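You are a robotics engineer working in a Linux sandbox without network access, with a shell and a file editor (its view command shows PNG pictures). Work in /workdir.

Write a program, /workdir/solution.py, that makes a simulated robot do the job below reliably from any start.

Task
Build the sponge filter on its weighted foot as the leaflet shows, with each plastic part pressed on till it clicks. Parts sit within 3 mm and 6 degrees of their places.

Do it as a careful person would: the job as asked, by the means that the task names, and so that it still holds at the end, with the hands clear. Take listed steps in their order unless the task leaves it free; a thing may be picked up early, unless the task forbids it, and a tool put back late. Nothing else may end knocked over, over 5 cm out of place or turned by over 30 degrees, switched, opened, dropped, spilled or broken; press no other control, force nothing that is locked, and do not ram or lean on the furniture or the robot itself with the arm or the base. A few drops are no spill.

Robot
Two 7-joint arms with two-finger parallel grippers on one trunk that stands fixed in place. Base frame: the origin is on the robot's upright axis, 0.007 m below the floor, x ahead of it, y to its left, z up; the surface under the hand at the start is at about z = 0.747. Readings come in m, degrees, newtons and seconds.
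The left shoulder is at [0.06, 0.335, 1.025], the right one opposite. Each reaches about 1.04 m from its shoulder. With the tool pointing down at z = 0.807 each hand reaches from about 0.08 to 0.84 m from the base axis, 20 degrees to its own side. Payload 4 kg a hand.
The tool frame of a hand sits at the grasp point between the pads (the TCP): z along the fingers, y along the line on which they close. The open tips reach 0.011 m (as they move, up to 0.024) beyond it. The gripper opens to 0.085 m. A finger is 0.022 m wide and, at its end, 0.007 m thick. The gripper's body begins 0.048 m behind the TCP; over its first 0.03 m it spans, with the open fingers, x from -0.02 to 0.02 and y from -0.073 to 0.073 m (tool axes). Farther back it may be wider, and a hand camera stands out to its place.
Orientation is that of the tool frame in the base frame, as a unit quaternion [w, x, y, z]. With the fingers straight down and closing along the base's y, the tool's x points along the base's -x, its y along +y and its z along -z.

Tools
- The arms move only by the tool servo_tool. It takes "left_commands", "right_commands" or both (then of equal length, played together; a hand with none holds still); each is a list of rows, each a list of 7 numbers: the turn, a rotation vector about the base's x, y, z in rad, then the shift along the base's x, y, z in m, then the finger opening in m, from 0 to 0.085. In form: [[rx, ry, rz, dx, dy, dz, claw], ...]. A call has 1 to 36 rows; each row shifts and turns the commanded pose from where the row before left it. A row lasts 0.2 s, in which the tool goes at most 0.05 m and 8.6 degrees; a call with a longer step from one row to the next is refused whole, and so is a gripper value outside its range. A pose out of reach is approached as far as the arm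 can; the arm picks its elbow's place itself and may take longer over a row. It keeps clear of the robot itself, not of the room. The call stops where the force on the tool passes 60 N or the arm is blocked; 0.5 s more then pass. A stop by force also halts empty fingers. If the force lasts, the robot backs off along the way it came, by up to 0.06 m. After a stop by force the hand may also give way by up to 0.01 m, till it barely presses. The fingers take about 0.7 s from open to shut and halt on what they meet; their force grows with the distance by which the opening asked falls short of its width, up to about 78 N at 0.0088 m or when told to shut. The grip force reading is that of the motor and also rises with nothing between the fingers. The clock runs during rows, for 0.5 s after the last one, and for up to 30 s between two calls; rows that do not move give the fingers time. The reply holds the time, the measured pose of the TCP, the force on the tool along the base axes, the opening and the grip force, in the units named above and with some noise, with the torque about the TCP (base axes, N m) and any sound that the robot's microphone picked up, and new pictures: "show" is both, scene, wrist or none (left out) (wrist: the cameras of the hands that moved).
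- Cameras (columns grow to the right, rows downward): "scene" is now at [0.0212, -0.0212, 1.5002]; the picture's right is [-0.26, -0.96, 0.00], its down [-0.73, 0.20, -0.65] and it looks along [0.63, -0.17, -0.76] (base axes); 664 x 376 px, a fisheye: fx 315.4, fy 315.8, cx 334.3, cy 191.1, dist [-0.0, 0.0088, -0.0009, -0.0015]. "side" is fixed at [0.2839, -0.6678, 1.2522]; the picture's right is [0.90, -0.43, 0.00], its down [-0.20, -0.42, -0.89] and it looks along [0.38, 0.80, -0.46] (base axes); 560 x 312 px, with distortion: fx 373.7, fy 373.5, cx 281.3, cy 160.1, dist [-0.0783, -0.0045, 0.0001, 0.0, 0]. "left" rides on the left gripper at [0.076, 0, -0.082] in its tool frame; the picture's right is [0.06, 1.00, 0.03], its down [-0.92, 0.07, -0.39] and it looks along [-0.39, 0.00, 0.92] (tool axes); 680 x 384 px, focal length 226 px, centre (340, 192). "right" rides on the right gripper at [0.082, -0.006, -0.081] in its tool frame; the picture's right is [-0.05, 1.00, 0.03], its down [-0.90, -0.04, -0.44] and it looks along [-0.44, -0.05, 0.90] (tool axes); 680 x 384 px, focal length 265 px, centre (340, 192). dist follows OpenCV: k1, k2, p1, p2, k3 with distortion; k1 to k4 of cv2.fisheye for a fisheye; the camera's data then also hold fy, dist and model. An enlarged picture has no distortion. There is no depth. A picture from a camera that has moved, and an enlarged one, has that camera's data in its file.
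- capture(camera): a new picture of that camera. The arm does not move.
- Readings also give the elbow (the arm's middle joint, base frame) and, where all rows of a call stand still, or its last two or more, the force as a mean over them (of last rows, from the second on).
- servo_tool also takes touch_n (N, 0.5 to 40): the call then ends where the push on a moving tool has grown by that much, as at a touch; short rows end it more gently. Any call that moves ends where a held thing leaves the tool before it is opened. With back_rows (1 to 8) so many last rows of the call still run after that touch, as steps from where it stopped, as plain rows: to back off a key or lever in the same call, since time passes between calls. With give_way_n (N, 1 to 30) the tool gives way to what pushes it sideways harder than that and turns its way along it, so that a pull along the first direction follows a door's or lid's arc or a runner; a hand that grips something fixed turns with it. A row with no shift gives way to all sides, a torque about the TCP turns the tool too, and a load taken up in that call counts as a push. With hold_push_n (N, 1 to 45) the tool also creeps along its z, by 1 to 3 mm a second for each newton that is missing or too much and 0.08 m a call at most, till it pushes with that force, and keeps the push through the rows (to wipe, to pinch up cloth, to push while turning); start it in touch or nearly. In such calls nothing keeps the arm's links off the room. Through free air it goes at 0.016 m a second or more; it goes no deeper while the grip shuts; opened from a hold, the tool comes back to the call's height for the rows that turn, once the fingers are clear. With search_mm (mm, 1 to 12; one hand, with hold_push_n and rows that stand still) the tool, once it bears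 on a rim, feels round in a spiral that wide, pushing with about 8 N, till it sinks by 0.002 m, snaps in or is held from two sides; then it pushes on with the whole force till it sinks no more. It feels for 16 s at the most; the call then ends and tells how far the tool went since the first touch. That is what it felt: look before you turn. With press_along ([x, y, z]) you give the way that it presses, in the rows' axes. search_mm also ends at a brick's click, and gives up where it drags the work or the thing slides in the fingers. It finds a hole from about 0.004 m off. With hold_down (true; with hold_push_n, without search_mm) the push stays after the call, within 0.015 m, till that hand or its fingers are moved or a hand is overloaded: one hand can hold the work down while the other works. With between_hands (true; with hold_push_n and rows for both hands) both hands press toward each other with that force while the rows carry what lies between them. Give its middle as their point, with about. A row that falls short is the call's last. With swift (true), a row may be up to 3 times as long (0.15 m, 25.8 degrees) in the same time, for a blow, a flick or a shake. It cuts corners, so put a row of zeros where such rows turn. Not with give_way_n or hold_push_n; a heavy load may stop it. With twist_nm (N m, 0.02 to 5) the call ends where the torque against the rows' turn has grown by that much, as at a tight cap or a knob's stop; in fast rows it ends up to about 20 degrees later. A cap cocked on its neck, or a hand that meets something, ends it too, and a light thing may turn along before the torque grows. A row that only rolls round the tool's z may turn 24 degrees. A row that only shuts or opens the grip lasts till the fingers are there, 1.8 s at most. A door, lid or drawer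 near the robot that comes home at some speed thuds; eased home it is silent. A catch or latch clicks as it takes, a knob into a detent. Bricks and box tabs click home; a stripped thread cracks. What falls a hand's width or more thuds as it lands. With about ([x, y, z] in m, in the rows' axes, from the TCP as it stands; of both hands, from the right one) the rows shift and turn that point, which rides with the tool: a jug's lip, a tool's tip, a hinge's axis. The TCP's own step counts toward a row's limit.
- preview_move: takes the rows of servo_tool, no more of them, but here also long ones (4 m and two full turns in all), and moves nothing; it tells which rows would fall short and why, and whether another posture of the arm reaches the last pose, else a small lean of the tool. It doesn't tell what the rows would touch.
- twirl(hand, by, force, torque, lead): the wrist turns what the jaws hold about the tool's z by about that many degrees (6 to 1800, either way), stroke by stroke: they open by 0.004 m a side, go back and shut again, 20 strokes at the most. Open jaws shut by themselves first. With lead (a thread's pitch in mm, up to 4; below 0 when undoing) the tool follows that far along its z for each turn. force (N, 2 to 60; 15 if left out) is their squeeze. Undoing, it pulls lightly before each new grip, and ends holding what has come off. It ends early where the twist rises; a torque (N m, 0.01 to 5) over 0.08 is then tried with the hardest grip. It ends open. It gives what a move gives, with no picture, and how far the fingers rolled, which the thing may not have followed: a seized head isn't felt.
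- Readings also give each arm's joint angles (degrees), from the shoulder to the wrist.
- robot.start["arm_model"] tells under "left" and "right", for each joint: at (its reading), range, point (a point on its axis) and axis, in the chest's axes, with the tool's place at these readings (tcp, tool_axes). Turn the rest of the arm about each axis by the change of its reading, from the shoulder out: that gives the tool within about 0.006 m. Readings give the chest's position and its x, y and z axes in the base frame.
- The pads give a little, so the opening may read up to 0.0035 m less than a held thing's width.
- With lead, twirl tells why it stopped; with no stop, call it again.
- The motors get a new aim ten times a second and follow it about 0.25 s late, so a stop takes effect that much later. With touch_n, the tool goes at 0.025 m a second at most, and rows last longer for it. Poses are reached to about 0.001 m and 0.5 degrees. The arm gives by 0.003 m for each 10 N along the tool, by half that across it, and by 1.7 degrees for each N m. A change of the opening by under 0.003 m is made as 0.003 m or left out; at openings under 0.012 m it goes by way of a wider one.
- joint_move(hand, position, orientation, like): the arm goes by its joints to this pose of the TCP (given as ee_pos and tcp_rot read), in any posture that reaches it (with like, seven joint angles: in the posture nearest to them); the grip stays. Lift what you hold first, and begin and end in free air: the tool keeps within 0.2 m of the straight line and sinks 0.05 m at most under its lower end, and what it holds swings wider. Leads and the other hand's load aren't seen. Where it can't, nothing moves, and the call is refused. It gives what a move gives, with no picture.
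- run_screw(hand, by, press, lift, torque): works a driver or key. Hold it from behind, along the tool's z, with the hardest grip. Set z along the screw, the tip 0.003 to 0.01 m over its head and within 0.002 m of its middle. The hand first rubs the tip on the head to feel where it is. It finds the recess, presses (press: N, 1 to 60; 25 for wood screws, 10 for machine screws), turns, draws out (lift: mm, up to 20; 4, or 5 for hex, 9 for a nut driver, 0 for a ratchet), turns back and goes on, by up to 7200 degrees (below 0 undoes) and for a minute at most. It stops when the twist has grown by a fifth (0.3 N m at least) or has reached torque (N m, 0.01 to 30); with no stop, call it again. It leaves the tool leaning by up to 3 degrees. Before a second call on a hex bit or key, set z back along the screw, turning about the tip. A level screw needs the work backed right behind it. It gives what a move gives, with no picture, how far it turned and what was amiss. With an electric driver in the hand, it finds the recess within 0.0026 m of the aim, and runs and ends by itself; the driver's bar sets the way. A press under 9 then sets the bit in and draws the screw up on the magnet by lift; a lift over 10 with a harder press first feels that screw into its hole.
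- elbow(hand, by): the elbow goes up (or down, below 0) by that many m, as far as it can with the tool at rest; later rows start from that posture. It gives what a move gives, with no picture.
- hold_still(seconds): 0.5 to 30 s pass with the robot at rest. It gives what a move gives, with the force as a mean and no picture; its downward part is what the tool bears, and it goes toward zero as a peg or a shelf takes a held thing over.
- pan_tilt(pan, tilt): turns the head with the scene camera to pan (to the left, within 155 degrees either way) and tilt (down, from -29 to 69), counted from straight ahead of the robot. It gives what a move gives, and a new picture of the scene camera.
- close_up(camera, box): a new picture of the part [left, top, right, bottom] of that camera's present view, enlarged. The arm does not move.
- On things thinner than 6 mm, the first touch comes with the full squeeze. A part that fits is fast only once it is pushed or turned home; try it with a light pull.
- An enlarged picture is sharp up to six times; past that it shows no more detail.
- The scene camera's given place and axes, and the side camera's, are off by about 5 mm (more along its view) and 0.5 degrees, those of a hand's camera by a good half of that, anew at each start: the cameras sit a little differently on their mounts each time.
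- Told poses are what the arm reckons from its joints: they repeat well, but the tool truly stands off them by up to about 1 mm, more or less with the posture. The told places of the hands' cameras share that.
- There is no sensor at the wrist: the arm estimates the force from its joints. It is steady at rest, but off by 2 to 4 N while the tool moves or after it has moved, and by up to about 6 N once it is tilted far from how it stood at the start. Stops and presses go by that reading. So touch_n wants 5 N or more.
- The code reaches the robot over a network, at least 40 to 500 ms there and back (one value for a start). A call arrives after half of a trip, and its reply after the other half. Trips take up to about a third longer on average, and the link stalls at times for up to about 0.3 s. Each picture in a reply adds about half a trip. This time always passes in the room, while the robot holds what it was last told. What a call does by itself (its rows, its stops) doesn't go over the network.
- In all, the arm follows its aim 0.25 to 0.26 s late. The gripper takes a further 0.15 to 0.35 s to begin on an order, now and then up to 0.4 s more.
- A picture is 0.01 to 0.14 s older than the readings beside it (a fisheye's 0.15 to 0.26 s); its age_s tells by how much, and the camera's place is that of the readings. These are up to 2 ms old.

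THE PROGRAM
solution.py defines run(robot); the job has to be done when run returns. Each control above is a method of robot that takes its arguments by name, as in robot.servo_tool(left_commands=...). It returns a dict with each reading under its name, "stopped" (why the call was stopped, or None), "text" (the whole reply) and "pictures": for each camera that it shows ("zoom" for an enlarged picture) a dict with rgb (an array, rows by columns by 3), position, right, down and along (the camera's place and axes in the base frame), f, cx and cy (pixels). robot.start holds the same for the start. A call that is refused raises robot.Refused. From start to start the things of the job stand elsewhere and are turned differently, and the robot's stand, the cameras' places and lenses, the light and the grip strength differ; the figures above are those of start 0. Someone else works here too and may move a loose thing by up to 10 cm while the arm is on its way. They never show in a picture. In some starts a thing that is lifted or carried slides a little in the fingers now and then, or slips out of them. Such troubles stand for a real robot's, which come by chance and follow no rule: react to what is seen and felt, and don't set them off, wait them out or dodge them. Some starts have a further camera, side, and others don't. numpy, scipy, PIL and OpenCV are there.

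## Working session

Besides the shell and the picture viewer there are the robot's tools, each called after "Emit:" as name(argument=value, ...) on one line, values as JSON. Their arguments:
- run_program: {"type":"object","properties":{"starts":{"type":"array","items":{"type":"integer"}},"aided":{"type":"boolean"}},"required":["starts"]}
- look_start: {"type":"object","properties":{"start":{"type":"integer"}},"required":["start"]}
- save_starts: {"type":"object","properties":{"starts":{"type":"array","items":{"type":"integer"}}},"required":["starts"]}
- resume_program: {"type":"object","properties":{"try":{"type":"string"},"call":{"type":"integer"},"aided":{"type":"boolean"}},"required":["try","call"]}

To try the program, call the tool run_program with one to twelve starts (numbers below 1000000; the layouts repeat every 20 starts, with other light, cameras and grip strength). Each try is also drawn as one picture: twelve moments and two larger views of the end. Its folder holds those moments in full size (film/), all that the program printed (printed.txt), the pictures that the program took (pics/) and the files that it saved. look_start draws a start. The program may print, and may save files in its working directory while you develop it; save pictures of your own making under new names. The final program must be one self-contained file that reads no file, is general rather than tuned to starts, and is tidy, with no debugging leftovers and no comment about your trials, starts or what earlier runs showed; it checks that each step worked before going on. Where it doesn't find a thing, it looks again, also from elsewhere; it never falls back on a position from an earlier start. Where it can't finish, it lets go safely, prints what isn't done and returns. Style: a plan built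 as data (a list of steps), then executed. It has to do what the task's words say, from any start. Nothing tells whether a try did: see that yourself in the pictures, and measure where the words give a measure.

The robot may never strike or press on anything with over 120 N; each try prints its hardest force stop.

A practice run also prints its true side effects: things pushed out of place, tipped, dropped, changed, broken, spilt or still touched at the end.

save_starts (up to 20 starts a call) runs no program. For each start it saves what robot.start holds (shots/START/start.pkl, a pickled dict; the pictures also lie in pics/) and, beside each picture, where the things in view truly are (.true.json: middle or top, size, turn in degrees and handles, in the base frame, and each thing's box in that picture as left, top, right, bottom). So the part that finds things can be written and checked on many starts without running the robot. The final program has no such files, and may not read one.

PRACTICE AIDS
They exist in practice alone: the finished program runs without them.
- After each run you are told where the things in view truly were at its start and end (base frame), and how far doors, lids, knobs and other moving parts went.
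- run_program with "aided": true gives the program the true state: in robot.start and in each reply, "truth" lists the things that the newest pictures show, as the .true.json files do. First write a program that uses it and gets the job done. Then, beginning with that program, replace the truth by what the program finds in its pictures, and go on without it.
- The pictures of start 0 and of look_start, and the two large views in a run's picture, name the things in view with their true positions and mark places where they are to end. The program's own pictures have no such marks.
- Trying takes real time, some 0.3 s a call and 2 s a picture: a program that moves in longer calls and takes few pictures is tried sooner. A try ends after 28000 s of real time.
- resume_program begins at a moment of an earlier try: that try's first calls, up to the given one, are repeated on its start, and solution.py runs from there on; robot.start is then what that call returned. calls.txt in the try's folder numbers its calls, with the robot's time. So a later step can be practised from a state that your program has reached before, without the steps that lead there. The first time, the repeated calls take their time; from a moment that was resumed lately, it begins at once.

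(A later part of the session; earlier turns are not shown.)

```bash
cd /workdir; cat dev/src/60_*.py
```

```text
# ---------------------------------------------------------------- the robot

WIDE_OPEN = 0.085
ELBOW_ROOM = 0.8
JOINT_STIFFNESS = np.array([620, 620, 2800, 2800, 500, 500, 500])
LEAD_LIMIT = 0.033


class Refusal(Setback):
    """The robot did not take a call."""


class Link:
    """Passes calls on to the robot, keeps its latest readings and counts the clicks that it hears."""

    def __init__(self, robot):
        self.robot, self.readings, self.clicks = robot, dict(robot.start), 0

    def call(self, name, **arguments):
        try:
            reply = getattr(self.robot, name)(**{key: np.asarray(value).tolist() for key, value in arguments.items()})
        except self.robot.Refused as refusal:
            raise Refusal(f"{name} was refused: {refusal}") from None
        self.readings.update(reply)
        self.clicks += any(sound in str(reply.get("heard")) for sound in ("snap", "click"))
        return reply


def camera_pose(shot):
    return Pose(Rotation.from_matrix(np.c_[shot["right"], shot["down"], shot["along"]]).as_matrix(), shot["position"])


class View:
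    """What a camera sees from where it stands: its whole picture, and close-ups that match it in colour."""

    def __init__(self, link, camera, correction, bare, **traits):
        self.link, self.camera, self.correction, self.traits = link, camera, correction, traits
        self.whole = whole = self.picture(link.call("capture", camera=camera)["pictures"][camera])
        table = whole.project(bare[whole.shows(bare)])
        whole.image /= commonest_colour(whole.sample(table if len(table) > 20 else self.spread(whole)))

    @staticmethod
    def spread(picture):
        return grid(*(np.arange(10, side - 10, 12) for side in picture.size))

    def picture(self, shot):
        return Picture(np.float32(shot["rgb"]) / 150, self.correction @ camera_pose(shot), shot["f"],
                       np.array([shot["cx"], shot["cy"]]) - 0.5,
                       fisheye=shot["dist"] if shot.get("model") == "fisheye" else None, **self.traits)

    def close_up(self, points):
        """An enlarged picture that takes in these points."""
        whole = self.whole
        pixels = whole.project(points).clip(0, whole.size)
        middle, half = (pixels.max(0) + pixels.min(0)) / 2, np.maximum(np.ptp(pixels, axis=0) / 2, 32)
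        if whole.fisheye is None:
            half = (half / whole.size).max() * whole.size
        middle = middle.clip(half, whole.size - half)
        box = np.round(np.r_[middle - half, middle + half]).astype(int)
        picture = self.picture(self.link.call("close_up", camera=self.camera, box=box)["pictures"]["zoom"])
        pixels = self.spread(picture)
        same = whole.sample(whole.project(picture.camera.p + picture.ray(pixels)))
        picture.image *= np.median((same + 1e-3) / (picture.sample(pixels) + 1e-3), 0)
        return picture

    def around(self, point, radius):
        return self.close_up(point + circle(radius, 0, 8) @ self.whole.camera.R.T)


class Arm:
    """The kinematics of an arm with a ball shoulder, an elbow and a ball wrist."""

    SWIVELS = np.arange(-60, 61, 5.0)

    def __init__(self, model, chest):
        self.axes, self.points, self.at = (np.array(model[key]) for key in ("axis", "point", "at"))
        self.chest, self.tool = chest, Pose(np.transpose(model["tool_axes"]), model["tcp"])
        self.low, self.high = np.transpose(model["range"])
        points, axes, stretched = self.stance(np.zeros(7))
        self.signs, self.shoulder, self.flange = np.round(axes.sum(1)), points[1], np.round(stretched.R)
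        self.upper_arm, self.forearm, self.hand = np.diff([*points[1::2, 2], stretched.p[2]])

    def stance(self, joints):
        """A point and the axis of each joint, and the tool's pose."""
        link, points, axes = self.chest, [], []
        for axis, point, angle in zip(unit(self.axes), self.points, joints - self.at):
            points.append(link @ point)
            axes.append(link.R @ axis)
            link = link @ Pose().turned(turn(axis, angle), point)
        return np.array(points), np.array(axes), link @ self.tool

    def jacobian(self, joints):
        points, axes, tool = self.stance(joints)
        return np.c_[axes, np.cross(axes, tool.p - points)].T

    def give(self, joints, lever):
        """How far the aim has to lead the tool for each newton that it presses down at this offset from the TCP."""
        jacobian = self.jacobian(joints)
        return jacobian / JOINT_STIFFNESS @ jacobian.T @ np.r_[np.cross(lever, -Z), -Z]

    def rough_posture(self, pose, near=0, within=np.inf):
        """The strain and the joint angles of the easiest posture for this pose; out of reach the strain is infinite."""
        wrist = pose.p - self.hand * pose.z
        span, line = np.linalg.norm(wrist - self.shoulder), unit(wrist - self.shoulder)
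        upper, fore = self.upper_arm, self.forearm
        if not 0.265 < span < upper + fore - 0.012 or (wrist[0] < 0.25 and abs(wrist[1]) < 0.3):
            return np.inf, None
        rise = np.arccos((upper ** 2 + span ** 2 - fore ** 2) / (2 * upper * span))
        bend = np.arccos((span ** 2 - upper ** 2 - fore ** 2) / (2 * upper * fore))
        aside, swivels = unit(np.cross(Z, line)), np.radians(self.SWIVELS)[:, None]
        out = np.cross(line, aside) * np.cos(swivels) + aside * np.sin(swivels)
        along, hinge = line * np.cos(rise) + out * np.sin(rise), np.cross(out, line)
        shoulders = np.stack([np.cross(hinge, along), hinge, along], 2)
        wrists = np.swapaxes(shoulders @ turn(Y, np.degrees(bend)), 1, 2) @ pose.R @ self.flange.T

        def ball(R, sign):
            return np.c_[np.arctan2(sign * R[:, 1, 2], sign * R[:, 0, 2]), sign * np.arccos(R[:, 2, 2].clip(-1, 1)),
                         np.arctan2(sign * R[:, 2, 1], -sign * R[:, 2, 0])]

        joints = self.signs * np.degrees(np.vstack([np.c_[ball(shoulders, a), 0 * swivels + bend, ball(wrists, b)]
                                                    for a in (1, -1) for b in (1, -1)]))
        leeway = np.minimum(joints - self.low, self.high - joints)
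        strain = ((np.tile(self.SWIVELS, 4) / 40) ** 2 + ((joints[:, :6:2] / 120) ** 2).sum(1)
                  + ((25 - leeway).clip(0) ** 2).sum(1) / 150 + (1 - abs(joints[:, 5]) / 20).clip(0) ** 2)
        strain += (((joints - near) / within) ** 2).sum(1) + max(2 - np.degrees(bend) / 25, 0) ** 2
        strain[leeway.min(1) < 6] = np.inf
        return strain.min(), joints[strain.argmin()]

    def strain(self, *poses):
        return max(self.rough_posture(pose)[0] for pose in poses)

    def posture(self, pose, near, within=170):
        """Joint angles that reach the pose exactly, best within so many degrees of those near; or None."""
        strain, joints = self.rough_posture(pose, near, within)
        if strain == np.inf:
            return None
        for _ in range(3):
            miss = self.stance(joints)[2].way_to(pose)
            joints = joints + np.degrees(np.linalg.lstsq(self.jacobian(joints), miss, rcond=0.01)[0])
        return joints


def finger_reach(opening):
    """How far the finger tips stand beyond the TCP."""
    return np.sqrt(0.05715 ** 2 - (opening / 2 - 0.0051) ** 2) - 0.03204


@cache
def gripper(gap):
    """The shapes of the fingers, of the rest of the hand and of the whole hand at this opening in mm."""
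    half, tip = gap / 2, finger_reach(gap * MM) / MM

    def pairs(*boxes):
        return [Block((-x, side * (half + inner), tip - back), (x, side * (half + outer), tip - front))
                for x, inner, outer, back, front in boxes for side in (-1, 1)]

    fingers = pairs((11, 0, 7, 37.5, 0), (8, 7, 10, 20, 4), (8, 7, 14, 39, 18))
    body = pairs((19.5, 1, 15, 72, 39), (13.5, 3, 31, 57, 39), (13.5, 15, max(31, 62 - half), 75, 55)) + [
        Block((low, -y, back), (high, y, front)) for low, high, y, back, front in (
            (-20, 20, max(half + 31, 62), -95, -48), (-38, 38, 43, -160, -70), (-46, 46, 46, -310, -150), (-53, -38, 18, -125, -88),
            (68, 95, 20, -105, -78), (38, 68, 15, -115, -95), (46, 95, 45, -170, -150))]
    return Shape(*fingers, grain=4 * MM), Shape(*body, grain=12 * MM), Shape(*fingers, *body, grain=25 * MM)


def open_pads():
    """The pads of the wide open gripper, with the edges that its own camera sees."""
    blocks = []
    for side in (-1, 1):
        face, seam, back = side * np.array([42.65, 44.2, 49.25])
        lines = [((x, y, -26.5), (x, y, 4)) for x, y in ((11, face), (11, seam), (11, back), (-11, face))]
        lines += [((11, face, -26.5), (11, back, -26.5)), ((11, face, -26.5), (-11, face, -26.5)),
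                  ((4, face, 11), (-4, face, 11))]
        blocks.append(Block((-11, face, -26.5), (11, back, 11), lines))
    return Shape(*blocks)


@dataclass
class Load:
    """A held part with its pose in the tool's frame. It was taken from this opening, with the tool at the source."""

    part: Thing
    pose: Pose
    width: float
    opening: float
    source: Pose


class Hand:
    def __init__(self, link, scene, side):
        self.link, self.scene, self.side = link, scene, side
        self.outward = 1 if side == "left" else -1
        start = link.readings
        self.arm = Arm(start["arm_model"][side], Pose(np.transpose(start["chest axes"]), start["chest position"]))
        self.mount = self.pose.inverse @ camera_pose(start["pictures"][side])
        self.rest = Pose(pointing(20 * self.outward, 20), (0.36, 0.44 * self.outward, 1.05))
        self.camera_error, self.opening = Pose(), WIDE_OPEN
        self.load = self.other = None

    def reading(self, name):
        return np.array(self.link.readings[f"{self.side}_{name}"])

    @property
    def pose(self):
        return Pose(Rotation.from_quat(np.roll(self.reading("tcp_rot"), -1)).as_matrix(), self.reading("ee_pos"))

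    @property
    def joints(self):
        return self.reading("joint angles")

    @property
    def shape(self):
        return gripper(round(self.reading("finger_gap") / MM))[2]

    # seeing

    def view(self, doubt):
        correction = self.pose @ self.camera_error.inverse @ self.pose.inverse
        screens = tuple((hand.shape, hand.pose) for hand in (self, self.other))
        return View(self.link, self.side, correction, self.scene.bare, screens=screens, doubt=doubt)

    def calibrate(self):
        """Find how the camera truly sits, from how it sees the open pads."""
        self.travel(Pose(pointing(0, 55), (0.52, 0.3 * self.outward, 1.08)))
        self.camera_error = Pose()
        pads, tool, view = open_pads(), self.pose, self.view(0.01 * MM)
        pictures = [replace(view.around(tool @ (0.004, y, -0.008), 0.02), screens=()) for y in (-0.046, 0.046)]
        middle = tool @ pads.middle
        ray = unit(middle - view.whole.camera.p)
        offsets = offsets_within((0.011, 0.011), 0.4 * MM) @ [tool.y, unit(np.cross(ray, tool.y))]
        hits = [search(pads, pictures, middle + depth * ray, [tool.R], offsets, pixel=0.4 * MM)[0]
                for depth in spaced(-0.021, 0.021, 1.5 * MM)]

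        def best(poses, span):
            fits = [refine([Fit(pads, pose, 5 * MM, 1)], pictures, span)[0] for pose in poses]
            return max(fits, key=attrgetter("support")).pose

        rough = best([pose for _, pose in sorted(hits, key=first)[-5:]], 1.5 * MM)
        self.camera_error = tool.inverse @ best([rough.shifted(k * MM * rough.z) for k in range(-4, 5)], 0.7 * MM)

    def look_at(self, point, heading, dip, distance=0.22, unlike=None, keep_off=()):
        """Bring the camera to see the point about along this heading and dip, and not from near the eye unlike."""
        self.grip(WIDE_OPEN)
        relief, others = self.scene.relief(), KDTree(np.vstack([self.other.cloud(self.other.joints), *keep_off]))
        stations = []
        for swing, steeper, farther in grid(np.arange(-70, 71, 10), np.arange(-10, 31, 10), (0, 0.03, 0.06, 0.1, 0.16)):
            R = pointing(heading + swing, 110 - dip - steeper)
            eye = point - R @ unit(self.mount.z - 0.08 * self.mount.y) * (distance + farther)
            pose = Pose(R, eye - R @ self.mount.p)
            if unlike is None or angle_between(eye - point, unlike - point) > 28:
                cost = (swing / 20) ** 2 + (steeper / 15) ** 2 + (farther / 0.07) ** 2 + 0.5 * self.arm.strain(pose)
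                stations.append((cost, pose))
        for cost, pose in sorted(stations, key=first):
            if cost < np.inf and self.room(self.arm.posture(pose, self.joints), relief, others) > 0:
                return self.travel(pose)
        raise Setback("there is no room to look from")

    def check_load(self):
        """Make sure by the fingers and the camera that the part is still held."""
        load = self.load
        felt = self.reading("finger_gap") > load.width - (0.015 if load.part.soft else 4 * MM)
        if not felt or colour_share(load.part, self.pose @ load.pose, [self.view(MM).whole]) < 0.2:
            self.load = None
            raise Setback(f"the {load.part.name} is not in the fingers")

    # going through free air

    def points(self):
        """Points of the hand and of its load, in the tool's frame."""
        load = [self.load.pose @ thinned(self.load.part.shape.skin, 151)] if self.load else []
        return np.vstack([self.shape.skin, *load])

    def cloud(self, joints):
        """Points of the arm, the hand and its load in this posture."""
        pivots, _, tool = self.arm.stance(joints)
        bones = np.vstack([spaced(pivots[k], pivots[k + 2], 0.05) for k in (1, 3)])
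        return np.vstack([tool @ self.points(), *(bones + 0.05 * out for out in (X, Y, Z, -X, -Y, -Z))])

    def room(self, joints, relief, others):
        """What is left, beyond a safe distance, to the things on the table, to the other arm and to the sides."""
        cloud = self.cloud(joints)
        apart = others.query(cloud, distance_upper_bound=0.07)[0].min()
        aside = abs(cloud[:, 1] - (self.scene.foot or Pose()).p[1]).max()
        return min(relief.clearance(cloud, 0 * Z, 18)[0] - 0.012, apart - 0.035, ELBOW_ROOM - aside)

    def raised(self, pose):
        """The pose lifted into free air."""
        clearance = self.scene.relief().clearance(self.points() @ pose.R.T, pose.p, 22)[0]
        return pose.shifted(max(0.03, 0.02 - clearance) * Z)

    def routes(self, goal):
        """Lists of (pose, joints) that lead to the goal, the most direct first."""
        arm, start, now = self.arm, self.pose, self.joints
        for within in (170, 40):
            last = arm.posture(goal, now, within)
            if last is None:
                return
            yield [(goal, last)]
            for rise, back in grid((0, 0.05, 0.1, 0.17, 0.25), (0, 0.08)):
                top = max(start.p[2], goal.p[2]) + rise
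                a, b = (end.shifted((top - end.p[2]) * Z - back * X) for end in (start, goal))
                up, middle, over, rest = ((pose, arm.posture(pose, near, 60)) for pose, near in (
                    (a, now), (a.halfway_to(b), (now + last) / 2), (b, last), (self.rest, 0)))
                for stations in ([middle], [up], [over], [up, over], [up, middle, over], [up, rest, over])[:5 + (rise > 0.15)]:
                    if all(joints is not None for _, joints in stations):
                        yield [*stations, (goal, last)]

    def is_clear(self, route, relief, others):
        """Whether there is room all along the route, and the more of it the farther it is from its ends."""
        postures = [self.joints, *(joints for _, joints in route)]
        ends = np.array([self.pose.p, route[-1][0].p])
        tight = np.minimum(0, [self.room(postures[end], relief, others) for end in (0, -1)]) - 2 * MM
        for a, b in zip(postures, postures[1:]):
            way = spaced(a, b, 3)
            track = np.array([self.arm.stance(joints)[2].p for joints in way])
            bulge = KDTree(spaced(track[0], track[-1], 0.02)).query(track)[0].max()
            needs = (tight + np.linalg.norm(level_part(track[:, None] - ends), axis=2) / 4).min(1).clip(max=0.025)
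            if bulge > 0.3 or any(self.room(joints, relief, others) < need for joints, need in zip(way, needs)):
                return False
        return True

    def travel(self, goal):
        """Go by the joints, over stations if the direct way isn't clear. The other hand makes way if need be."""
        if self.is_at(goal):
            return
        relief, others = self.scene.relief(), KDTree(self.other.cloud(self.other.joints))
        for route in self.routes(goal):
            if self.is_clear(route, relief, others):
                for pose, joints in route:
                    self.swing(pose, joints)
                return
        if self.other.load or self.other.is_at(self.other.rest) or goal is self.rest:
            raise Setback(f"the {self.side} hand finds no clear way")
        self.other.park()
        self.travel(goal)

    def swing(self, pose, joints, halvings=3):
        """Turn all joints evenly to this posture; an arc that is too wide for one move is made in halves."""
        def move():
            return self.link.call("joint_move", hand=self.side, position=pose.p, like=joints,
                                  orientation=np.roll(Rotation.from_matrix(pose.R).as_quat(), 1))

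        halfway = (self.joints + joints) / 2
        middle = self.arm.stance(halfway)[2]
        sag = middle.p - (self.pose.p + pose.p) / 2
        if np.linalg.norm(sag) < 0.15 and sag[2] > -0.035:
            with suppress(Refusal):
                stopped = self.carry(move)
                if not self.is_at(pose):
                    raise Setback(f"the {self.side} arm fell short: {stopped}")
                return
        if not halvings:
            raise Setback(f"the {self.side} arm does not go that way")
        self.swing(middle, halfway, halvings - 1)
        self.swing(pose, joints, halvings - 1)

    def carry(self, move):
        """Make the move; where it stops for a load that seems lost but is still there, go on. Tells why it stopped."""
        for _ in range(12):
            stopped = move()["stopped"]
            if "left the tool" not in str(stopped):
                break
            if self.load:
                self.check_load()
        return stopped

    def is_at(self, pose, within=5 * MM):
        return np.linalg.norm(self.pose.way_to(pose) * (0.05, 0.05, 0.05, 1, 1, 1)) < within

    def park(self):
        self.travel(self.rest)
        if not self.load:
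            self.grip(WIDE_OPEN)

    # short straight moves

    def servo(self, rows, **options):
        commands = {f"{self.side}_commands": [[*row, self.opening] for row in rows]}
        return self.link.call("servo_tool", **commands, **options)

    def grip(self, opening):
        if opening != self.opening:
            self.opening = opening
            self.servo(np.zeros((2, 6)))

    def glide(self, pose, stride=0.015, **options):
        def move():
            way = self.pose.way_to(pose)
            count = min(36, 1 + int(max(np.linalg.norm(way[:3]) / 0.09, np.linalg.norm(way[3:]) / stride)))
            return self.servo([way / count] * count, **options)

        return self.carry(move)

    def feel_down_to(self, pose):
        """Go down till the pose is reached or something is in the way. Tells whether it was reached."""
        for _ in range(5):
            before = self.pose.p[2]
            if not self.glide(pose, 5 * MM, touch_n=8) or before - self.pose.p[2] < 2 * MM:
                break
        return self.is_at(pose, 3.5 * MM)

    def press(self, point, depth, force, clench=False):
        """Go straight down by this depth at most, bearing on the point, till a click or this force; then ease off.

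        The arm is springy, so under load its aim is led on in such a way that the tool stays on its line.
        A lead over the limit lasts for one call only, so that call goes all the way. Tells how far the tool went.
        """
        start, clicks, tare = self.pose, self.link.clicks, self.reading("contact_force")[2]
        give = self.arm.give(self.joints, point - start.p)
        aim, gone, drift = np.zeros((3, 6))
        for _ in range(60):
            sunk, borne = -gone[5], max((aim[5] - gone[5]) / give[5], 0)
            felt = self.reading("contact_force")[2] - tare
            if self.link.clicks > clicks or sunk > depth - 0.3 * MM or max(felt, 0.6 * borne) > force:
                break
            if clench and borne > 7:
                self.grip(0)
            if np.linalg.norm((give * (borne + 4) - drift)[3:]) > LEAD_LIMIT:
                wanted = give * force * np.clip(borne / max(felt, 1), 0.75, 1.1) - drift
            elif borne > 3:
                wanted = give * (borne + 4) - drift
            else:
                stride = min(np.clip(min(sunk, depth - sunk) / 3, 2.5 * MM, 0.015), depth - sunk + 0.3 * MM)
                wanted = np.r_[-drift[:5], give[5] * borne - stride]
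            wanted[5] -= sunk
            count = 1 + int(abs(aim[5] - wanted[5]) / (8 * MM))
            stopped = self.servo([(wanted - aim) / count] * count)["stopped"]
            gone = start.way_to(self.pose)
            aim = gone if stopped else wanted
            drift[:5] += 0.4 * gone[:5]
            if stopped and "left the tool" not in stopped:
                break
        self.servo([(gone - aim) / 3] * 3)
        return -gone[5]
```

```bash
cd /workdir; cat dev/src/70_*.py dev/src/80_*.py
```

```text
# ---------------------------------------------------------------- choosing a grasp

MOUNTING_SLANTS = 30, 45, 55, 65, 75, 83, 90, 100
ANY_SLANTS = range(-180, 180, 15)
GRIP_DEPTHS = 2, 3, 4, 5, 6, 7, 8, 10, 12, 15, 18
WORKING_HEADING = 50


@dataclass
class Grasp:
    """The hand takes the part from its pose to its goal; hold is the tool's pose in the part's frame."""

    cost: float
    hand: Hand
    part: Thing
    pose: Pose
    hold: Pose
    width: float
    opening: float
    goal: Pose

    @property
    def tool(self):
        return self.pose @ self.hold


def holds(pinch, slants):
    """Turns of the tool in the part's frame, each with places for the TCP and how poorly the pads bear there."""
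    heights, depths = grid(np.arange(pinch.low - 4, pinch.high + 7, 2.0), GRIP_DEPTHS).T[..., None]
    along = np.linspace(pinch.low, pinch.high, 60) - heights
    for slant in slants:
        inward = depths + along * np.cos(np.radians(slant))
        bearing = (abs(along * np.sin(np.radians(slant))) < 10.5) & (inward > 1.5) & (inward < 36)
        length, depth = bearing.mean(1) * (pinch.high - pinch.low), (inward * bearing).sum(1) / bearing.sum(1).clip(1)
        costs = 8 * (1 - length / 18).clip(0) ** 2 + 10 * (1 - depth / 12).clip(0) ** 2
        for azimuth in pinch.azimuths:
            R = pinch.frame.R @ pointing(azimuth, slant)
            places = pinch.frame @ (heights * MM * Z) + (depths * MM - finger_reach(pinch.width * MM)) * R[:, 2]
            yield R, places[length > 4], costs[length > 4]


def crowding(relief, rest_of_relief, width, opening, R, places):
    """How cramped a hand, turned by R, is at each place as it closes from the opening to the width (both in mm).

    The rest of the relief is what is left of it without the part. Where the hand would touch, the cost is infinite.
    """
    fingers, body, closed = (shape.skin @ R.T for shape in (*gripper(opening)[:2], gripper(width)[0]))
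    costs = np.full(len(places), np.inf)
    tight = relief.clearance(fingers, places, 2)
    free = tight > 0.7 * MM
    if free.any():
        easy, bulk = relief.clearance(fingers, places[free], 5), relief.clearance(body, places[free], 8)
        closing = rest_of_relief.clearance(closed, places[free], 2)
        costs[free] = np.where((bulk > 3 * MM) & (closing > 0.4 * MM), 2 * (easy < 0) + (1 - bulk / 0.02).clip(0)
                               + (1 - np.minimum(tight[free], closing) / (3 * MM)).clip(0), np.inf)
    return costs


def alike_poses(part, pose):
    """The poses in which the part looks the same; a round part is spun so that its -x is its upper side."""
    poses = [pose, pose @ part.end_for_end] if part.reversible else [pose]
    if not part.round:
        return poses
    return [Pose(turn(Z, heading_of(pose.z)) @ turn(Y, angle_between(Z, pose.z)), pose.p) for pose in poses]


def forward_of(tool):
    """The level direction in which a hand with its camera on top faces."""
    return unit(level_part(tool.x + tool.z))


def plan_grasp(scene, hands, part, slants, goals_from, rise, tried):
    """The best grasp that takes the part from where it is to one of its goals, entered from this far above; or None.

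    Grasps like those that were tried on it before count as worse.
    """
    relief, rest_of_relief = scene.relief(), scene.relief(without=part)
    picks = []
    for hand, pose, pinch in itertools.product(hands, alike_poses(part, scene.measured[part]), part.pinches):
        for R, places, costs in holds(pinch, slants):
            tool = pose @ Pose(R, places.mean(0))
            if tool.z[2] > -0.15 or abs(tool.y[2]) > 0.55:
                continue
            strain = 0.5 * hand.arm.strain(tool, tool.shifted(0.07 * Z)) + 15 * tool.y[2] ** 2
            strain += sum(grasp.part is part and grasp.hand is hand and turn_between(grasp.tool, tool) < 35 for grasp in tried) ** 2
            for spare, extra in ((14, 0), (8, 1)) if strain < np.inf else ():
                gaps = round(pinch.width), round(pinch.width) + spare
                total = costs + strain + extra + crowding(relief, rest_of_relief, *gaps, tool.R, pose @ places)
                if total.min() < np.inf:
                    picks.append((total.min(), hand, pose, pinch, gaps, R, places[total < np.inf], total[total < np.inf]))
    grasps = []
    for least, hand, pose, pinch, gaps, R, places, costs in sorted(picks, key=first):
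        if any(grasp.cost < least + 0.5 for grasp in grasps):
            break
        for goal in goals_from(pose):
            tool = goal @ Pose(R, places.mean(0))
            aside = heading_of(forward_of(tool)) + hand.outward * WORKING_HEADING
            if abs(aside) < 100 and abs(tool.y[2]) < 0.55:
                strain = (0.5 * hand.arm.strain(tool, tool.shifted(rise * Z)) + (aside / 30) ** 2 + 2 * tool.z[2] ** 2
                          + (turn_between(pose, goal) / 150) ** 2)
                if strain < np.inf:
                    total = costs + strain + crowding(rest_of_relief, rest_of_relief, *gaps, tool.R, goal @ places)
                    grasp = Grasp(total.min(), hand, part, pose, Pose(R, places[total.argmin()]),
                                  pinch.width * MM, gaps[1] * MM, goal)
                    if grasp.cost + hand.arm.strain(grasp.tool, grasp.tool.shifted(0.07 * Z), goal @ grasp.hold) < np.inf:
                        grasps.append(grasp)
    return min(grasps, key=attrgetter("cost"), default=None)
# ---------------------------------------------------------------- looking round

HEAD_TILT = 47
HEAD_TILES = (0.17, 0.65), (-0.25, 0.21), (-0.72, -0.21)


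def shift_in(picture, shape, pose, slack, colour=None):
    """By how much, across the line of sight, the picture shows the shape off this pose."""
    middle, pixel = pose @ shape.middle, max(shape.reach / 90, 0.4 * MM)
    ray = unit(middle - picture.camera.p)
    aside = unit(np.cross(ray, picture.camera.y))
    offsets = offsets_within((slack, slack), pixel) @ [aside, np.cross(ray, aside)]
    return search(shape, [replace(picture, doubt=0)], middle, [pose.R], offsets, colour, pixel)[0][1].p - pose.p


class Surveyor:
    """Keeps the scene up to date with the cameras of the head and of the hands."""

    def __init__(self, link, scene, hands):
        self.link, self.scene, self.hands = link, scene, hands
        self.head_correction, self.offsets = Pose(), []

    def begin(self):
        """Find the leaflet, the foot and the table's height. Tells the order of the rings."""
        scene = self.scene
        if not scene.foot:
            for hand in self.hands:
                hand.calibrate()
            self.link.call("pan_tilt", pan=0, tilt=HEAD_TILT)
            self.locate_leaflet()
            sighting = self.locate(FOOT)
            scene.foot = Pose(p=scene.measured[FOOT].p)
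            scene.level = scene.foot.p[2]
            scene.forget(FOOT)
            if sighting.eye[0] < WORK_AREA[0][0]:
                seen = sighting.middle_when(FOOT, scene.foot.R, scene.level)
                self.head_correction = Pose(p=scene.foot @ FOOT.shape.middle - seen)
        picture = self.locate_leaflet()
        return read_ring_order(picture, scene.leaflet)

    def head_view(self):
        screens = tuple((hand.shape, hand.pose) for hand in self.hands)
        return View(self.link, "scene", self.head_correction, self.scene.bare, screens=screens, doubt=0.7 * MM)

    def clear_head_view(self):
        for hand in self.hands:
            hand.park()
        return self.head_view()

    def views_ahead(self):
        yield self.clear_head_view()
        for hand in self.hands:
            hand.travel(Pose(pointing(-15 * hand.outward, 80), (0.6, 0.25 * hand.outward, 1.0)))
            yield hand.view(MM)

    def locate_leaflet(self):
        """Find the leaflet and give a close-up of it."""
        scene = self.scene
        places = grid(spaced(0.6, 1.05, 0.008), spaced(-0.45, 0.45, 0.008), [scene.level])
        for view in self.views_ahead():
            pose = find_leaflet(view.close_up(grid((0.7, 1.1), (-0.55, 0.55), (scene.level, scene.level + 0.2))), places)
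            if pose:
                picture = view.around(pose @ LEAFLET.middle, 0.28)
                scene.leaflet = fitted_leaflet(picture, pose)
                return picture
        raise Setback("the leaflet is not to be seen")

    def overviews(self, wanted):
        """Sightings of the wanted thing: from the head, which notes all else too, then from one place after another."""
        scene, view = self.scene, self.clear_head_view()
        table = TableMap([view.close_up(grid((0.4, 0.7, 1.0), tile, [scene.level])) for tile in HEAD_TILES], scene.level)
        if scene.foot:
            scene.follow_filter(table.chart)
        yield scene.take_in(table)[wanted]
        for point in grid((0.6, 0.8, 0.45), (-0.2, 0.2, 0, -0.45, 0.45), [scene.level]):
            hand = self.hand_for(point)
            with suppress(Setback):
                hand.look_at(point, heading_of(point - hand.arm.shoulder), 60, distance=0.32)
                table = TableMap([hand.view(MM).whole.behind(*scene.screens())], scene.level)
                yield table.sightings(wanted)[:1]

    def hand_for(self, point):
        return min(self.hands, key=lambda hand: np.linalg.norm(point - hand.arm.shoulder))

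    def locate(self, thing):
        """Find the thing, and measure it and what stands near it. Gives the sighting that led to it."""
        scene, tried = self.scene, []
        for sightings in self.overviews(thing):
            for sighting in sightings[:3]:
                if sighting.score > 0.35 and sum(np.linalg.norm(sighting.pose.p - place) < 0.03 for place in tried) < 2:
                    tried.append(sighting.pose.p)
                    if self.measure(thing, sighting):
                        for other in scene.neighbours(thing, 0.06):
                            if other not in scene.measured and scene.foot:
                                self.measure(other, scene.sighted[other][0])
                        return sighting
        raise Setback(f"the {thing.name} is not to be found")

    def measure(self, thing, sighting):
        """Look at a sighted thing from two sides. Tells whether it is there."""
        scene, point = self.scene, sighting.pose @ thing.shape.middle
        scene.sighted[thing] = [sighting]
        hand, wholes, close_ups = self.hand_for(point), [], []
        try:
            for swing in (35, -35):
                hand.look_at(point, heading_of(point - hand.arm.shoulder) + swing * hand.outward, 55,
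                             unlike=wholes[0].camera.p if wholes else None)
                view = hand.view(1.5 * MM)
                wholes.append(view.whole.behind(*scene.screens()))
                close_ups.append(view.around(point, thing.shape.reach + 0.025).behind(*scene.screens()))
        except Setback:
            return False
        if not scene.measure(thing, close_ups):
            return False
        for other in scene.neighbours(thing, 0.12) if scene.foot else ():
            middle = scene.sighted[other][0].pose @ other.shape.middle
            if other not in scene.measured and all(angle_between(middle - p.camera.p, p.camera.z) < 50 for p in wholes):
                scene.measure(other, wholes)
        return True

    def look_again(self, hand, part, pose):
        """The pose of a part that the hand is about to take, as its camera now sees it."""
        picture = hand.view(0.7 * MM).around(pose @ part.shape.middle, part.shape.reach + 0.012)
        picture = picture.behind(*self.scene.screens())
        guesses = pose, pose.shifted(shift_in(picture, part.shape, pose, 8 * MM, part.colour))
        sure, pose = best_fit(part, guesses, [picture], shift=3 * MM, swing=1)
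        if sure < 0.3:
            raise Setback(f"the {part.name} is no longer where it was")
        return pose

    def watch(self, hand, height, across=None, keep_off=()):
        """Bring a free hand to see the filter at this height, if need be from across that heading."""
        scene = self.scene
        heading = -hand.outward * WORKING_HEADING if across is None else across - hand.outward * 115
        for _ in range(2):
            hand.look_at(scene.foot.p + height * Z, heading, 25, distance=0.24, keep_off=keep_off)
            with suppress(Setback):
                return self.confirm_filter(hand)
        raise Setback("the filter is not to be seen")

    def confirm_filter(self, watcher):
        """See that the filter stands where it did, and note by how much the watcher and the head see it off that place."""
        scene, view = self.scene, watcher.view(0.01 * MM)
        before, shape = scene.foot.p, scene.filter_shape()
        if not scene.follow_filter(replace(view.whole, doubt=MM)) or np.linalg.norm(scene.foot.p - before) > 0.012:
            raise Setback("the filter is not where it was")
        self.offsets = []
        for view in (view, self.head_view()):
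            picture = replace(view.around(scene.foot @ shape.middle, shape.reach + 0.015), doubt=0.01 * MM)
            rough = scene.foot.shifted(shift_in(picture, shape, scene.foot, 0.01))
            self.offsets.append(refine([Fit(shape, rough, MM, 0.01)], [picture])[0].pose.p - scene.foot.p)

    def pictures_of_filter(self, watcher, points):
        """Close-ups of these points from the watching hand and from the head, brought to agree with the filter's place."""
        points = np.vstack([points, self.scene.top + grid((-0.03, 0.03), (-0.03, 0.03), (-0.035, 0))])
        pictures = [view.close_up(points) for view in (watcher.view(0.7 * MM), self.head_view())]
        return [replace(picture, camera=picture.camera.shifted(-offset)) for picture, offset in zip(pictures, self.offsets)]

    def part_at_filter(self, part, pictures, guesses, **doubts):
        """The pose of a part near one of the guesses, fitted together with the filter's top; None if it isn't there."""
        scene, socket = self.scene, self.scene.socket
        in_view = [picture.behind(*scene.screens()) for picture in pictures]
        sure, pose = best_fit(part, guesses, in_view, **doubts)
        if sure < 0.3 or colour_share(part, pose, in_view) < 0.25:
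            return None
        rest = [(scene.filter_shape(without=socket), scene.foot)] if socket is not FOOT else []
        top, fit = refine([Fit(socket.shape, scene.foot @ scene.built[socket], 0.1 * MM, np.array([0.3, 0.3, 5])),
                           Fit(part.shape, pose, **doubts)], [picture.behind(*rest) for picture in pictures], 1.2 * MM)
        return fit.pose.shifted(scene.top - top.pose @ (socket.shape.height * Z))

    def measure_load(self, hand):
        """See how the part sits in the fingers, in such a way that its place against the filter comes out true."""
        scene, part, tool = self.scene, hand.load.part, hand.pose
        shape, held = part.shape, tool @ hand.load.pose
        middle = held @ shape.middle
        points = middle + 1.4 * (held @ shape.corners - middle)
        own, others = hand.view(2 * MM).close_up(points), self.pictures_of_filter(hand.other, points)
        in_view = [picture.behind(*scene.screens()) for picture in (own, *others)]
        turns = [turn(tool.y, angle) @ held.R for angle in spaced(-30, 30, np.degrees(1.2 * MM / shape.reach))]
        offsets = offsets_within((0.012, 0.004, 0.012), 0.6 * MM) @ tool.R.T
        hits = [hit for drop in (0, 0.018) for hit in search(shape, in_view, middle - drop * Z, turns, offsets, part.colour, 0.6 * MM)]
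        guesses = best_poses(hits, 3)
        own = replace(own.shifted(-shift_in(own, shape, guesses[0], 3 * MM, part.colour)), doubt=MM)
        pose = self.part_at_filter(part, [own, *others], guesses, shift=5 * MM, swing=np.array([0.5, 10, 0.5]), axes=tool.R)
        if pose is None:
            hand.check_load()
            raise Setback(f"the {part.name} sits badly in the fingers")
        hand.load.pose = tool.inverse @ pose

    def inspect(self, step, watcher):
        """The pose of the step's part on the foot; None if it isn't on the filter."""
        scene, part, shape = self.scene, step.part, step.part.shape
        self.confirm_filter(watcher)
        span = np.vstack([circle(shape.radius + 0.005, z, 8) for z in (step.seat - 0.01, step.mouth + shape.height)])
        pictures = self.pictures_of_filter(watcher, scene.foot @ span)
        in_view = [picture.behind(*scene.screens()) for picture in pictures]
        offsets = offsets_within((0.003, 0.003, 0.007), 0.5 * MM)
        hits = [search(shape, in_view, scene.foot @ shape.middle + height * Z, part.turns(*UPRIGHT), offsets, part.colour, 0.6 * MM)[0]
                for height in spaced(step.seat, step.mouth, 0.012)]
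        pose = self.part_at_filter(part, pictures, best_poses(hits, 3), swing=10)
        return pose and scene.foot.inverse @ pose
```

```bash
cd /workdir; cat dev/src/90_*.py dev/debug.py
```

```text
# ---------------------------------------------------------------- building

ATTEMPTS = 5
HOVER = 4 * MM
ENTRY = 5 * MM
HOME_WITHIN = 1.8 * MM
GENTLE_FORCE, CLICK_FORCE = 10, 50


class Builder:
    def __init__(self, robot):
        self.link, self.scene = Link(robot), Scene()
        self.hands = left, right = [Hand(self.link, self.scene, side) for side in ("left", "right")]
        left.other, right.other = right, left
        self.surveyor = Surveyor(self.link, self.scene, self.hands)
        self.tried = []

    def persist(self, action):
        """Do the action; after a setback, free the hands and try it anew."""
        for attempts_left in reversed(range(ATTEMPTS)):
            try:
                return action()
            except Setback as setback:
                print(f"Setback: {setback}.")
                self.free_hands()
                if not attempts_left:
                    raise

    def free_hands(self):
        for hand in self.hands:
            with suppress(Setback):
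                if hand.load:
                    hand.glide(hand.raised(hand.pose))
                    self.set_down(hand, hand.load.source)
            with suppress(Setback):
                if hand.load:
                    hand.feel_down_to(hand.pose.shifted((self.scene.level - hand.pose.p[2]) * Z))
                    self.let_go(hand)
                hand.glide(hand.raised(hand.pose))

    def withdraw(self):
        for hand in self.hands * 2:
            with suppress(Setback):
                hand.park()

    def perform(self, step):
        """Put the step's part on, and see and hear that it is home."""
        clicks, watcher = self.link.clicks, None

        def attempt():
            nonlocal watcher
            pose = None
            if watcher:
                self.surveyor.watch(watcher, step.mouth)
                pose = self.surveyor.inspect(step, watcher)
            if pose is None:
                watcher = None
                grasp = self.fetch(step)
                watcher = grasp.hand.other
                self.mount(step, grasp)
                pose = self.surveyor.inspect(step, watcher)
            for pushes_left in reversed(range(3)):
                if pose is None:
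                    raise Setback(f"the {step.part.name} is not on the filter")
                if pose.p[2] < step.seat + HOME_WITHIN and (self.link.clicks > clicks or not step.clicks):
                    return self.scene.add(step, pose)
                if pushes_left:
                    watcher = self.push(step, pose).other
                    pose = self.surveyor.inspect(step, watcher)
            raise Setback(f"the {step.part.name} does not go home")

        self.persist(attempt)

    # from the table into the hand

    def fetch(self, step):
        """Take the part in a grasp with which it can be put on. Where there is none, first move it to a free spot."""
        scene, part = self.scene, step.part
        for _ in range(3):
            self.surveyor.locate(part)
            seats = [scene.foot @ Pose(turn(Z, yaw), step.seat * Z) for yaw in range(0, 360, 10)]
            grasp = plan_grasp(scene, self.hands, part, MOUNTING_SLANTS, lambda pose: seats,
                               step.mouth - step.seat + 0.03, self.tried)
            if grasp:
                self.pick(grasp)
                return grasp
            self.move_aside(part)
        raise Setback(f"there is no way to take the {part.name}")

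    def move_aside(self, part):
        """Set the part down on a free spot; or, if it can't be taken, a part that is in its way."""
        scene = self.scene
        spots = scene.free_spots()
        for mover in (part, *scene.neighbours(part, 0.06)):
            def goals_from(pose):
                tilt = angle_between(Z, pose.z)
                rests = [rest[0] for rest in mover.rests] + [180] * mover.reversible
                R = pose.tilted_to(min(rests, key=lambda rest: abs(rest - tilt)))
                return [mover.shape.centred(turn(Z, yaw) @ R, spot + (mover.shape.rest_height(R) + 1.5 * MM) * Z)
                        for spot in spots for yaw in range(0, 360, 30)]

            if mover in scene.measured and (grasp := plan_grasp(scene, self.hands, mover, ANY_SLANTS, goals_from, 0.06, self.tried)):
                self.pick(grasp)
                return self.set_down(grasp.hand, grasp.goal @ grasp.hold)
        raise Setback(f"there is no room to take the {part.name}")

    def pick(self, grasp):
        hand, part, tool = grasp.hand, grasp.part, grasp.tool
        self.tried.append(grasp)
        hand.other.park()
        hand.grip(grasp.opening)
        rise = hand.raised(tool).p - tool.p
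        hand.travel(tool.shifted(rise))
        pose = self.surveyor.look_again(hand, part, grasp.pose)
        hand.glide((pose @ grasp.hold).shifted(rise))
        if not hand.feel_down_to(pose @ grasp.hold):
            raise Setback(f"something is in the way to the {part.name}")
        pose = self.surveyor.look_again(hand, part, pose)
        if not hand.is_at(pose @ grasp.hold, 6 * MM):
            raise Setback(f"the {part.name} is not between the fingers")
        hand.glide(Pose(hand.pose.R, pose @ grasp.hold.p))
        hand.grip(grasp.width - part.squeeze)
        hand.load = Load(part, grasp.hold.inverse, grasp.width, grasp.opening, hand.pose)
        self.scene.forget(part)
        hand.glide(hand.raised(hand.pose))
        hand.check_load()

    def set_down(self, hand, tool):
        hand.travel(hand.raised(tool))
        hand.feel_down_to(tool)
        self.scene.measured[hand.load.part] = hand.pose @ hand.load.pose
        self.let_go(hand)

    def let_go(self, hand):
        """Open the fingers and draw them back from the part, then up."""
        opening, hand.load = hand.load.opening, None
        hand.grip(opening)
        hand.glide(hand.pose.shifted(0.005 * Z - 0.045 * hand.pose.z))
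        hand.glide(hand.raised(hand.pose))

    # from the hand onto the filter

    def approach(self, step, hand, tool):
        """Bring the hand into free air over this pose at the filter, with the other hand looking on."""
        way = [tool.shifted(height * Z) @ hand.points() for height in (step.seat - step.mouth, 0, 0.05)]
        hand.travel(hand.raised(tool))
        self.surveyor.watch(hand.other, step.mouth, heading_of(forward_of(tool)), way)
        hand.travel(hand.raised(tool))

    def mount(self, step, grasp):
        hand, scene = grasp.hand, self.scene
        for attempts_left in reversed(range(3)):
            try:
                self.enter(step, hand, grasp.goal.R)
                break
            except Setback:
                if not (hand.load and attempts_left):
                    raise
                hand.glide(hand.raised(hand.pose))
        end = (hand.pose @ hand.load.pose).p
        depth = end[2] - scene.foot.p[2] - step.seat
        if step.clicks:
            hand.press(end, depth + 3 * MM, CLICK_FORCE, clench=True)
        else:
            hand.press(end, depth - 0.5 * MM, GENTLE_FORCE)
        scene.measured[step.part] = hand.pose @ hand.load.pose
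        self.let_go(hand)

    def enter(self, step, hand, R):
        """Bring the part, turned by R, over the filter under the eyes of both hands, and start it on."""
        scene = self.scene

        def over():
            return Pose(R, scene.foot.p + (step.mouth + HOVER) * Z) @ hand.load.pose.inverse

        self.approach(step, hand, over())
        self.surveyor.measure_load(hand)
        home = over().shifted((step.seat - step.mouth) * Z)
        if scene.relief().clearance(hand.shape.skin @ home.R.T, home.p, 2)[0] < 0 or hand.arm.strain(home) == np.inf:
            raise Setback(f"the {step.part.name} has slid too far in the fingers")
        hand.glide(over().shifted(5 * MM * Z))
        for _ in range(4):
            hand.glide(over())
            self.surveyor.measure_load(hand)
            if hand.is_at(over(), 1.2 * MM):
                break
        else:
            raise Setback(f"the {step.part.name} does not come in line with the filter")
        hand.glide(over())
        clicks = self.link.clicks
        sunk = hand.press((hand.pose @ hand.load.pose).p, HOVER + ENTRY, GENTLE_FORCE)
        if sunk < HOVER + ENTRY / 2 and self.link.clicks == clicks:
            raise Setback(f"the {step.part.name} catches on the rim")

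    def push(self, step, pose):
        """Push a part that stands proud down from above, a ring on both sides of the core. Tells with which hand."""
        scene, ring_like = self.scene, step.part in RINGS
        scene.measured[step.part] = scene.foot @ pose
        top, relief = scene.foot @ pose @ (step.part.shape.height * Z), scene.relief()
        gap, slant, inset = (32, 60, 0) if ring_like else (0, 90, 0.015)
        contact = np.array([-0.011, 0, finger_reach(gap * MM) - inset])
        stations = []
        for hand, heading in itertools.product(self.hands, range(-90, 91, 10)):
            R = pointing(heading, slant)
            tool = Pose(R, top + HOVER * Z - R @ contact)
            if relief.clearance(gripper(gap)[1].skin @ R.T, tool.p, 8)[0] > 0.01:
                stations.append((hand.arm.strain(tool, tool.shifted(0.04 * Z)), hand, tool))
        strain, hand, tool = min(stations, key=first, default=(np.inf, None, None))
        if strain == np.inf:
            raise Setback(f"there is no way to push the {step.part.name}")
        hand.grip(gap * MM)
        self.approach(step, hand, tool)
        hand.feel_down_to(tool)
        hand.press(top, HOVER + pose.p[2] - step.seat + 5 * MM, CLICK_FORCE if step.clicks else GENTLE_FORCE)
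        hand.glide(hand.raised(hand.pose))
        return hand


def run(robot):
    builder, to_do = Builder(robot), build_plan(RINGS)
    try:
        to_do = build_plan(builder.persist(builder.surveyor.begin))
        while to_do:
            builder.perform(to_do[0])
            print(f"The {to_do.pop(0).part.name} is home.")
        print("The sponge filter is built.")
    except Setback as setback:
        print(f"Stopped, as {setback}. Not put on: {', '.join(step.part.name for step in to_do)}.")
    builder.withdraw()


# ================================================================ DEBUG (dev builds only)
import pickle, time, traceback
np.set_printoptions(precision=1, suppress=True, linewidth=200)
_LOG = open("log.txt", "w"); _S = dict(n=0, T={}, t=0, link=None, depth=0)
_NAMES = {"weighted foot": "weighted filter foot"}
def log(*a): print("%6.1f" % _S["t"], *a, file=_LOG, flush=True)
def _draw(P, items, tag):
    im = (255 * np.clip(P.image * 150 / 255, 0, 1) ** .7).astype("uint8")[..., ::-1].copy()
    for s, pose in items:
        _, px, _ = P.outline(s, pose, 7 / P.scale(pose @ s.middle))
        for u in px: cv2.circle(im, tuple(np.round(u * 16).astype(int)), 12, (255, 0, 255), -1, cv2.LINE_AA, 4)
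    return im
def _save(Ps, items, tag, extra=None):
    _S["n"] += 1; name = "d%03d_%s" % (_S["n"], tag.replace(" ", "_"))
    ims = [_draw(P, items, tag) for P in Ps]
    ims = [cv2.resize(im, (round(im.shape[1] * 384 / im.shape[0]), 384), interpolation=cv2.INTER_AREA) if len(ims) > 1 else im for im in ims]
    cv2.imwrite(name + ".jpg", np.hstack(ims))
    return name
def _raw(P): return dict(image=np.float16(P.image), camera=(P.camera.R, P.camera.p), f=P.f, centre=P.centre, doubt=P.doubt)
def _err(thing, pose):
    t = _S["T"].get(_NAMES.get(thing.name, thing.name))
    if thing in BOARDS and "tube board" in _S["T"]: t = min((v for k, v in _S["T"].items() if k.endswith("board")), key=lambda v: np.linalg.norm(v["centre"] - pose.p))
    return "" if t is None else "err%s tilt %.1f/%d" % ((pose @ thing.shape.middle - t["centre"]) / MM, angle_between(Z, pose.z), t["tilt"])
def _rel(thing):
    T = _S["T"]; t = T.get(thing.name); f = T.get("weighted filter foot")
    return "" if not (t and f) else "TRUE%s %d foot%s %d" % ((np.array(t["centre"]) - f["centre"]) / MM + Z * (14 - t["size"][2] * 500), t["tilt"], f["centre"], f["tilt"])
def _wrap(owner, name, after=None, before=None):
    f = owner[name] if isinstance(owner, dict) else getattr(owner, name)
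    def g(*a, **k):
        if before: before(*a, **k)
        t = time.process_time(); r = f(*a, **k); _S["dt"] = time.process_time() - t
        if after:
            try: after(r, *a, **k)
            except Exception: log("DEBUGERR", traceback.format_exc().splitlines()[-1])
        return r
    if isinstance(owner, dict): owner[name] = g
    else: setattr(owner, name, g)
def _call(r, s, name, **k):
    _S["t"] = r.get("time", _S["t"]) or _S["t"]
    for t in r.get("truth") or []: _S["T"][t["name"]] = t
    if r.get("stopped") or r.get("heard"): log("   !", name, str(r.get("stopped"))[:60], "heard", r.get("heard"))
    if name == "joint_move":
        d = np.abs(np.array(r[k["hand"] + "_joint angles"]) - k["like"]).max()
        log("   jm", k["hand"], np.round(k["position"] * 1000), np.round(k["like"]), "OFF %d" % d if d > 8 else "")
    if name == "servo_tool" and _S.get("press"):
        h, p0 = _S["press"]; w = p0.way_to(h.pose)
        log("   pr", w[3:] / MM, np.degrees(w[:3]), h.reading("contact_force"), h.reading("finger_gap"), h.reading("gripper_force"))
_wrap(Link, "call", _call)
_init = Setback.__init__
def _sb(s, *a):
    _init(s, *a); log("SETBACK", *a); _S["sb"] = _S.get("sb", 0) + ("refused" not in a[0]) + 3 * ("to be found" in a[0])
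    if _S["sb"] > _LIMIT: raise RuntimeError("too many setbacks")
_LIMIT = 10
Setback.__init__ = _sb
def _bf(r, thing, *a, **k): _S["merit"] = r[0]; _S["pose"] = r[1]
_wrap(globals(), "best_fit", _bf)
def _mp(r, thing, sighting, pictures, level):
    n = _save(pictures, [(thing.shape, _S["pose"])], "meas " + thing.name) if r is None or pictures[0].f > 300 or thing in BOARDS else ""
    log(" measured", thing.name, "%.2f" % _S["merit"], "NONE" if r is None else _err(thing, r), "%.1fs" % _S["dt"], n[:4])
_wrap(globals(), "measured_pose", _mp)
_wrap(globals(), "find_pegs", lambda r, *a: log(" pegs", len(r)))
def _ti(r, s, table):
    n = _save([table.chart], [(t.shape, v[0].pose) for t, v in r.items() if v] + s.screens(), "map")
    log(" map", " ".join("%s:%s" % (t.name.split()[-1][:4], "/".join("%.2f" % x.score for x in v[:2])) for t, v in r.items()).replace("0.", "."), "%.1fs" % _S["dt"], n[:4])
_wrap(Scene, "take_in", _ti)
_wrap(Scene, "follow_filter", lambda r, s, P: log(" follow", r, s.foot.p / MM, "%.1fs" % _S["dt"], "" if r else _save([P], [(s.filter_shape(), s.foot)], "follow")))
_wrap(Hand, "calibrate", lambda r, s: log(" calib", s.side, s.camera_error.p / MM, np.degrees(rotation_vector(s.camera_error.R))))
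def _state(scene):
    P = lambda p: p and (p.R, p.p); key = lambda t: (*PARTS, *BOARDS).index(t)
    return dict(level=scene.level, bare=scene.bare, clutter=np.float32(scene.clutter), foot=P(scene.foot), leaflet=P(scene.leaflet), built={key(t): P(p) for t, p in scene.built.items()},
                measured={key(t): P(p) for t, p in scene.measured.items()}, sighted={key(t): P(v[0].pose) for t, v in scene.sighted.items() if v}, pegs=[P(p) for v in scene.pegs.values() for p in v])
def _pg(g, scene, hands, part, *a):
    _S["n"] += 1; pickle.dump((_state(scene), PARTS.index(part)), open("d%03d_scene.pkl" % _S["n"], "wb"))
    if g is None: return log(" GRASP none", part.name, "%.1fs" % _S["dt"], _S["n"])
    t, u = g.pose @ g.hold, g.goal @ g.hold
    log(" GRASP", part.name, g.hand.side, "cost %.1f" % g.cost, "w %.0f/%.0f" % (g.width / MM, g.opening / MM), "in tool", g.hold.inverse.p / MM, "pick tilt %.0f roll %.0f place tilt %.0f hd %.0f" % (angle_between(t.z, -Z), 90 - angle_between(t.y, Z), angle_between(u.z, -Z), heading_of(forward_of(u))), "%.1fs" % _S["dt"], _S["n"])
_wrap(globals(), "plan_grasp", _pg)
def _keep(r, *a, **k): _S["last"] = r
_wrap(View, "close_up", _keep)
_la = Surveyor.look_again
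def _look(s, hand, part, pose):
    try: return _la(s, hand, part, pose)
    finally: log(" again %.2f" % _S["merit"], (_S["pose"] @ part.shape.middle - pose @ part.shape.middle) / MM, _err(part, _S["pose"]), _save([_S["last"]], [(part.shape, _S["pose"])], "again")[:4])
Surveyor.look_again = _look
def _rf(r, *a, **k): _S["fits"] = r
_wrap(globals(), "refine", _rf)
def _paf(r, s, part, pictures, guesses, *a, **k):
    sc = s.scene; pose = r or _S["pose"]; w = guesses[0].way_to(pose)
    n = _save([P.behind((sc.filter_shape(), sc.foot), (part.shape, pose)) for P in pictures], [(part.shape, pose), (sc.socket.shape, sc.foot @ sc.built[sc.socket])], "at " + part.name)
    log(" held" if "axes" in k else " INSPECT", "NONE" if r is None else "", "%.2f" % _S["merit"], "sup", np.round([f.support * 100 for f in _S["fits"]]), "d", w[3:] / MM, np.degrees(w[:3]), "rel", (pose @ part.shape.middle - part.shape.middle - sc.foot.p) / MM, _rel(part), n[:4])
_wrap(Surveyor, "part_at_filter", _paf)
def _p0(s, *a, **k): _S["press"] = (s, s.pose)
def _p1(r, s, point, depth, force, **k): _S["press"] = None; log(" pressed %.1f of %.1f" % (r / MM, depth / MM))
_wrap(Hand, "press", _p1, _p0)
_wrap(Hand, "check_load", None, lambda s: log(" check gap %.1f of %.1f asked %.1f F %.0f" % (s.reading("finger_gap") / MM, s.load.width / MM, s.opening / MM, s.reading("gripper_force"))))
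_wrap(Surveyor, "confirm_filter", lambda r, s, w: log(" offsets", *(o / MM for o in s.offsets)))
_wrap(Builder, "perform", None, lambda s, step: log("=====", step.part.name))
_wrap(Builder, "push", None, lambda s, step, pose: log(" PUSH", step.part.name))
_run = run
def run(robot):
    t = time.time()
    try: _run(robot)
    except Exception: log("CRASH", "limit" if _S.get("sb", 0) > _LIMIT else traceback.format_exc()[-900:]); print("CRASH")
    log("END real %.0f cpu %.0f" % (time.time() - t, time.process_time()))
```

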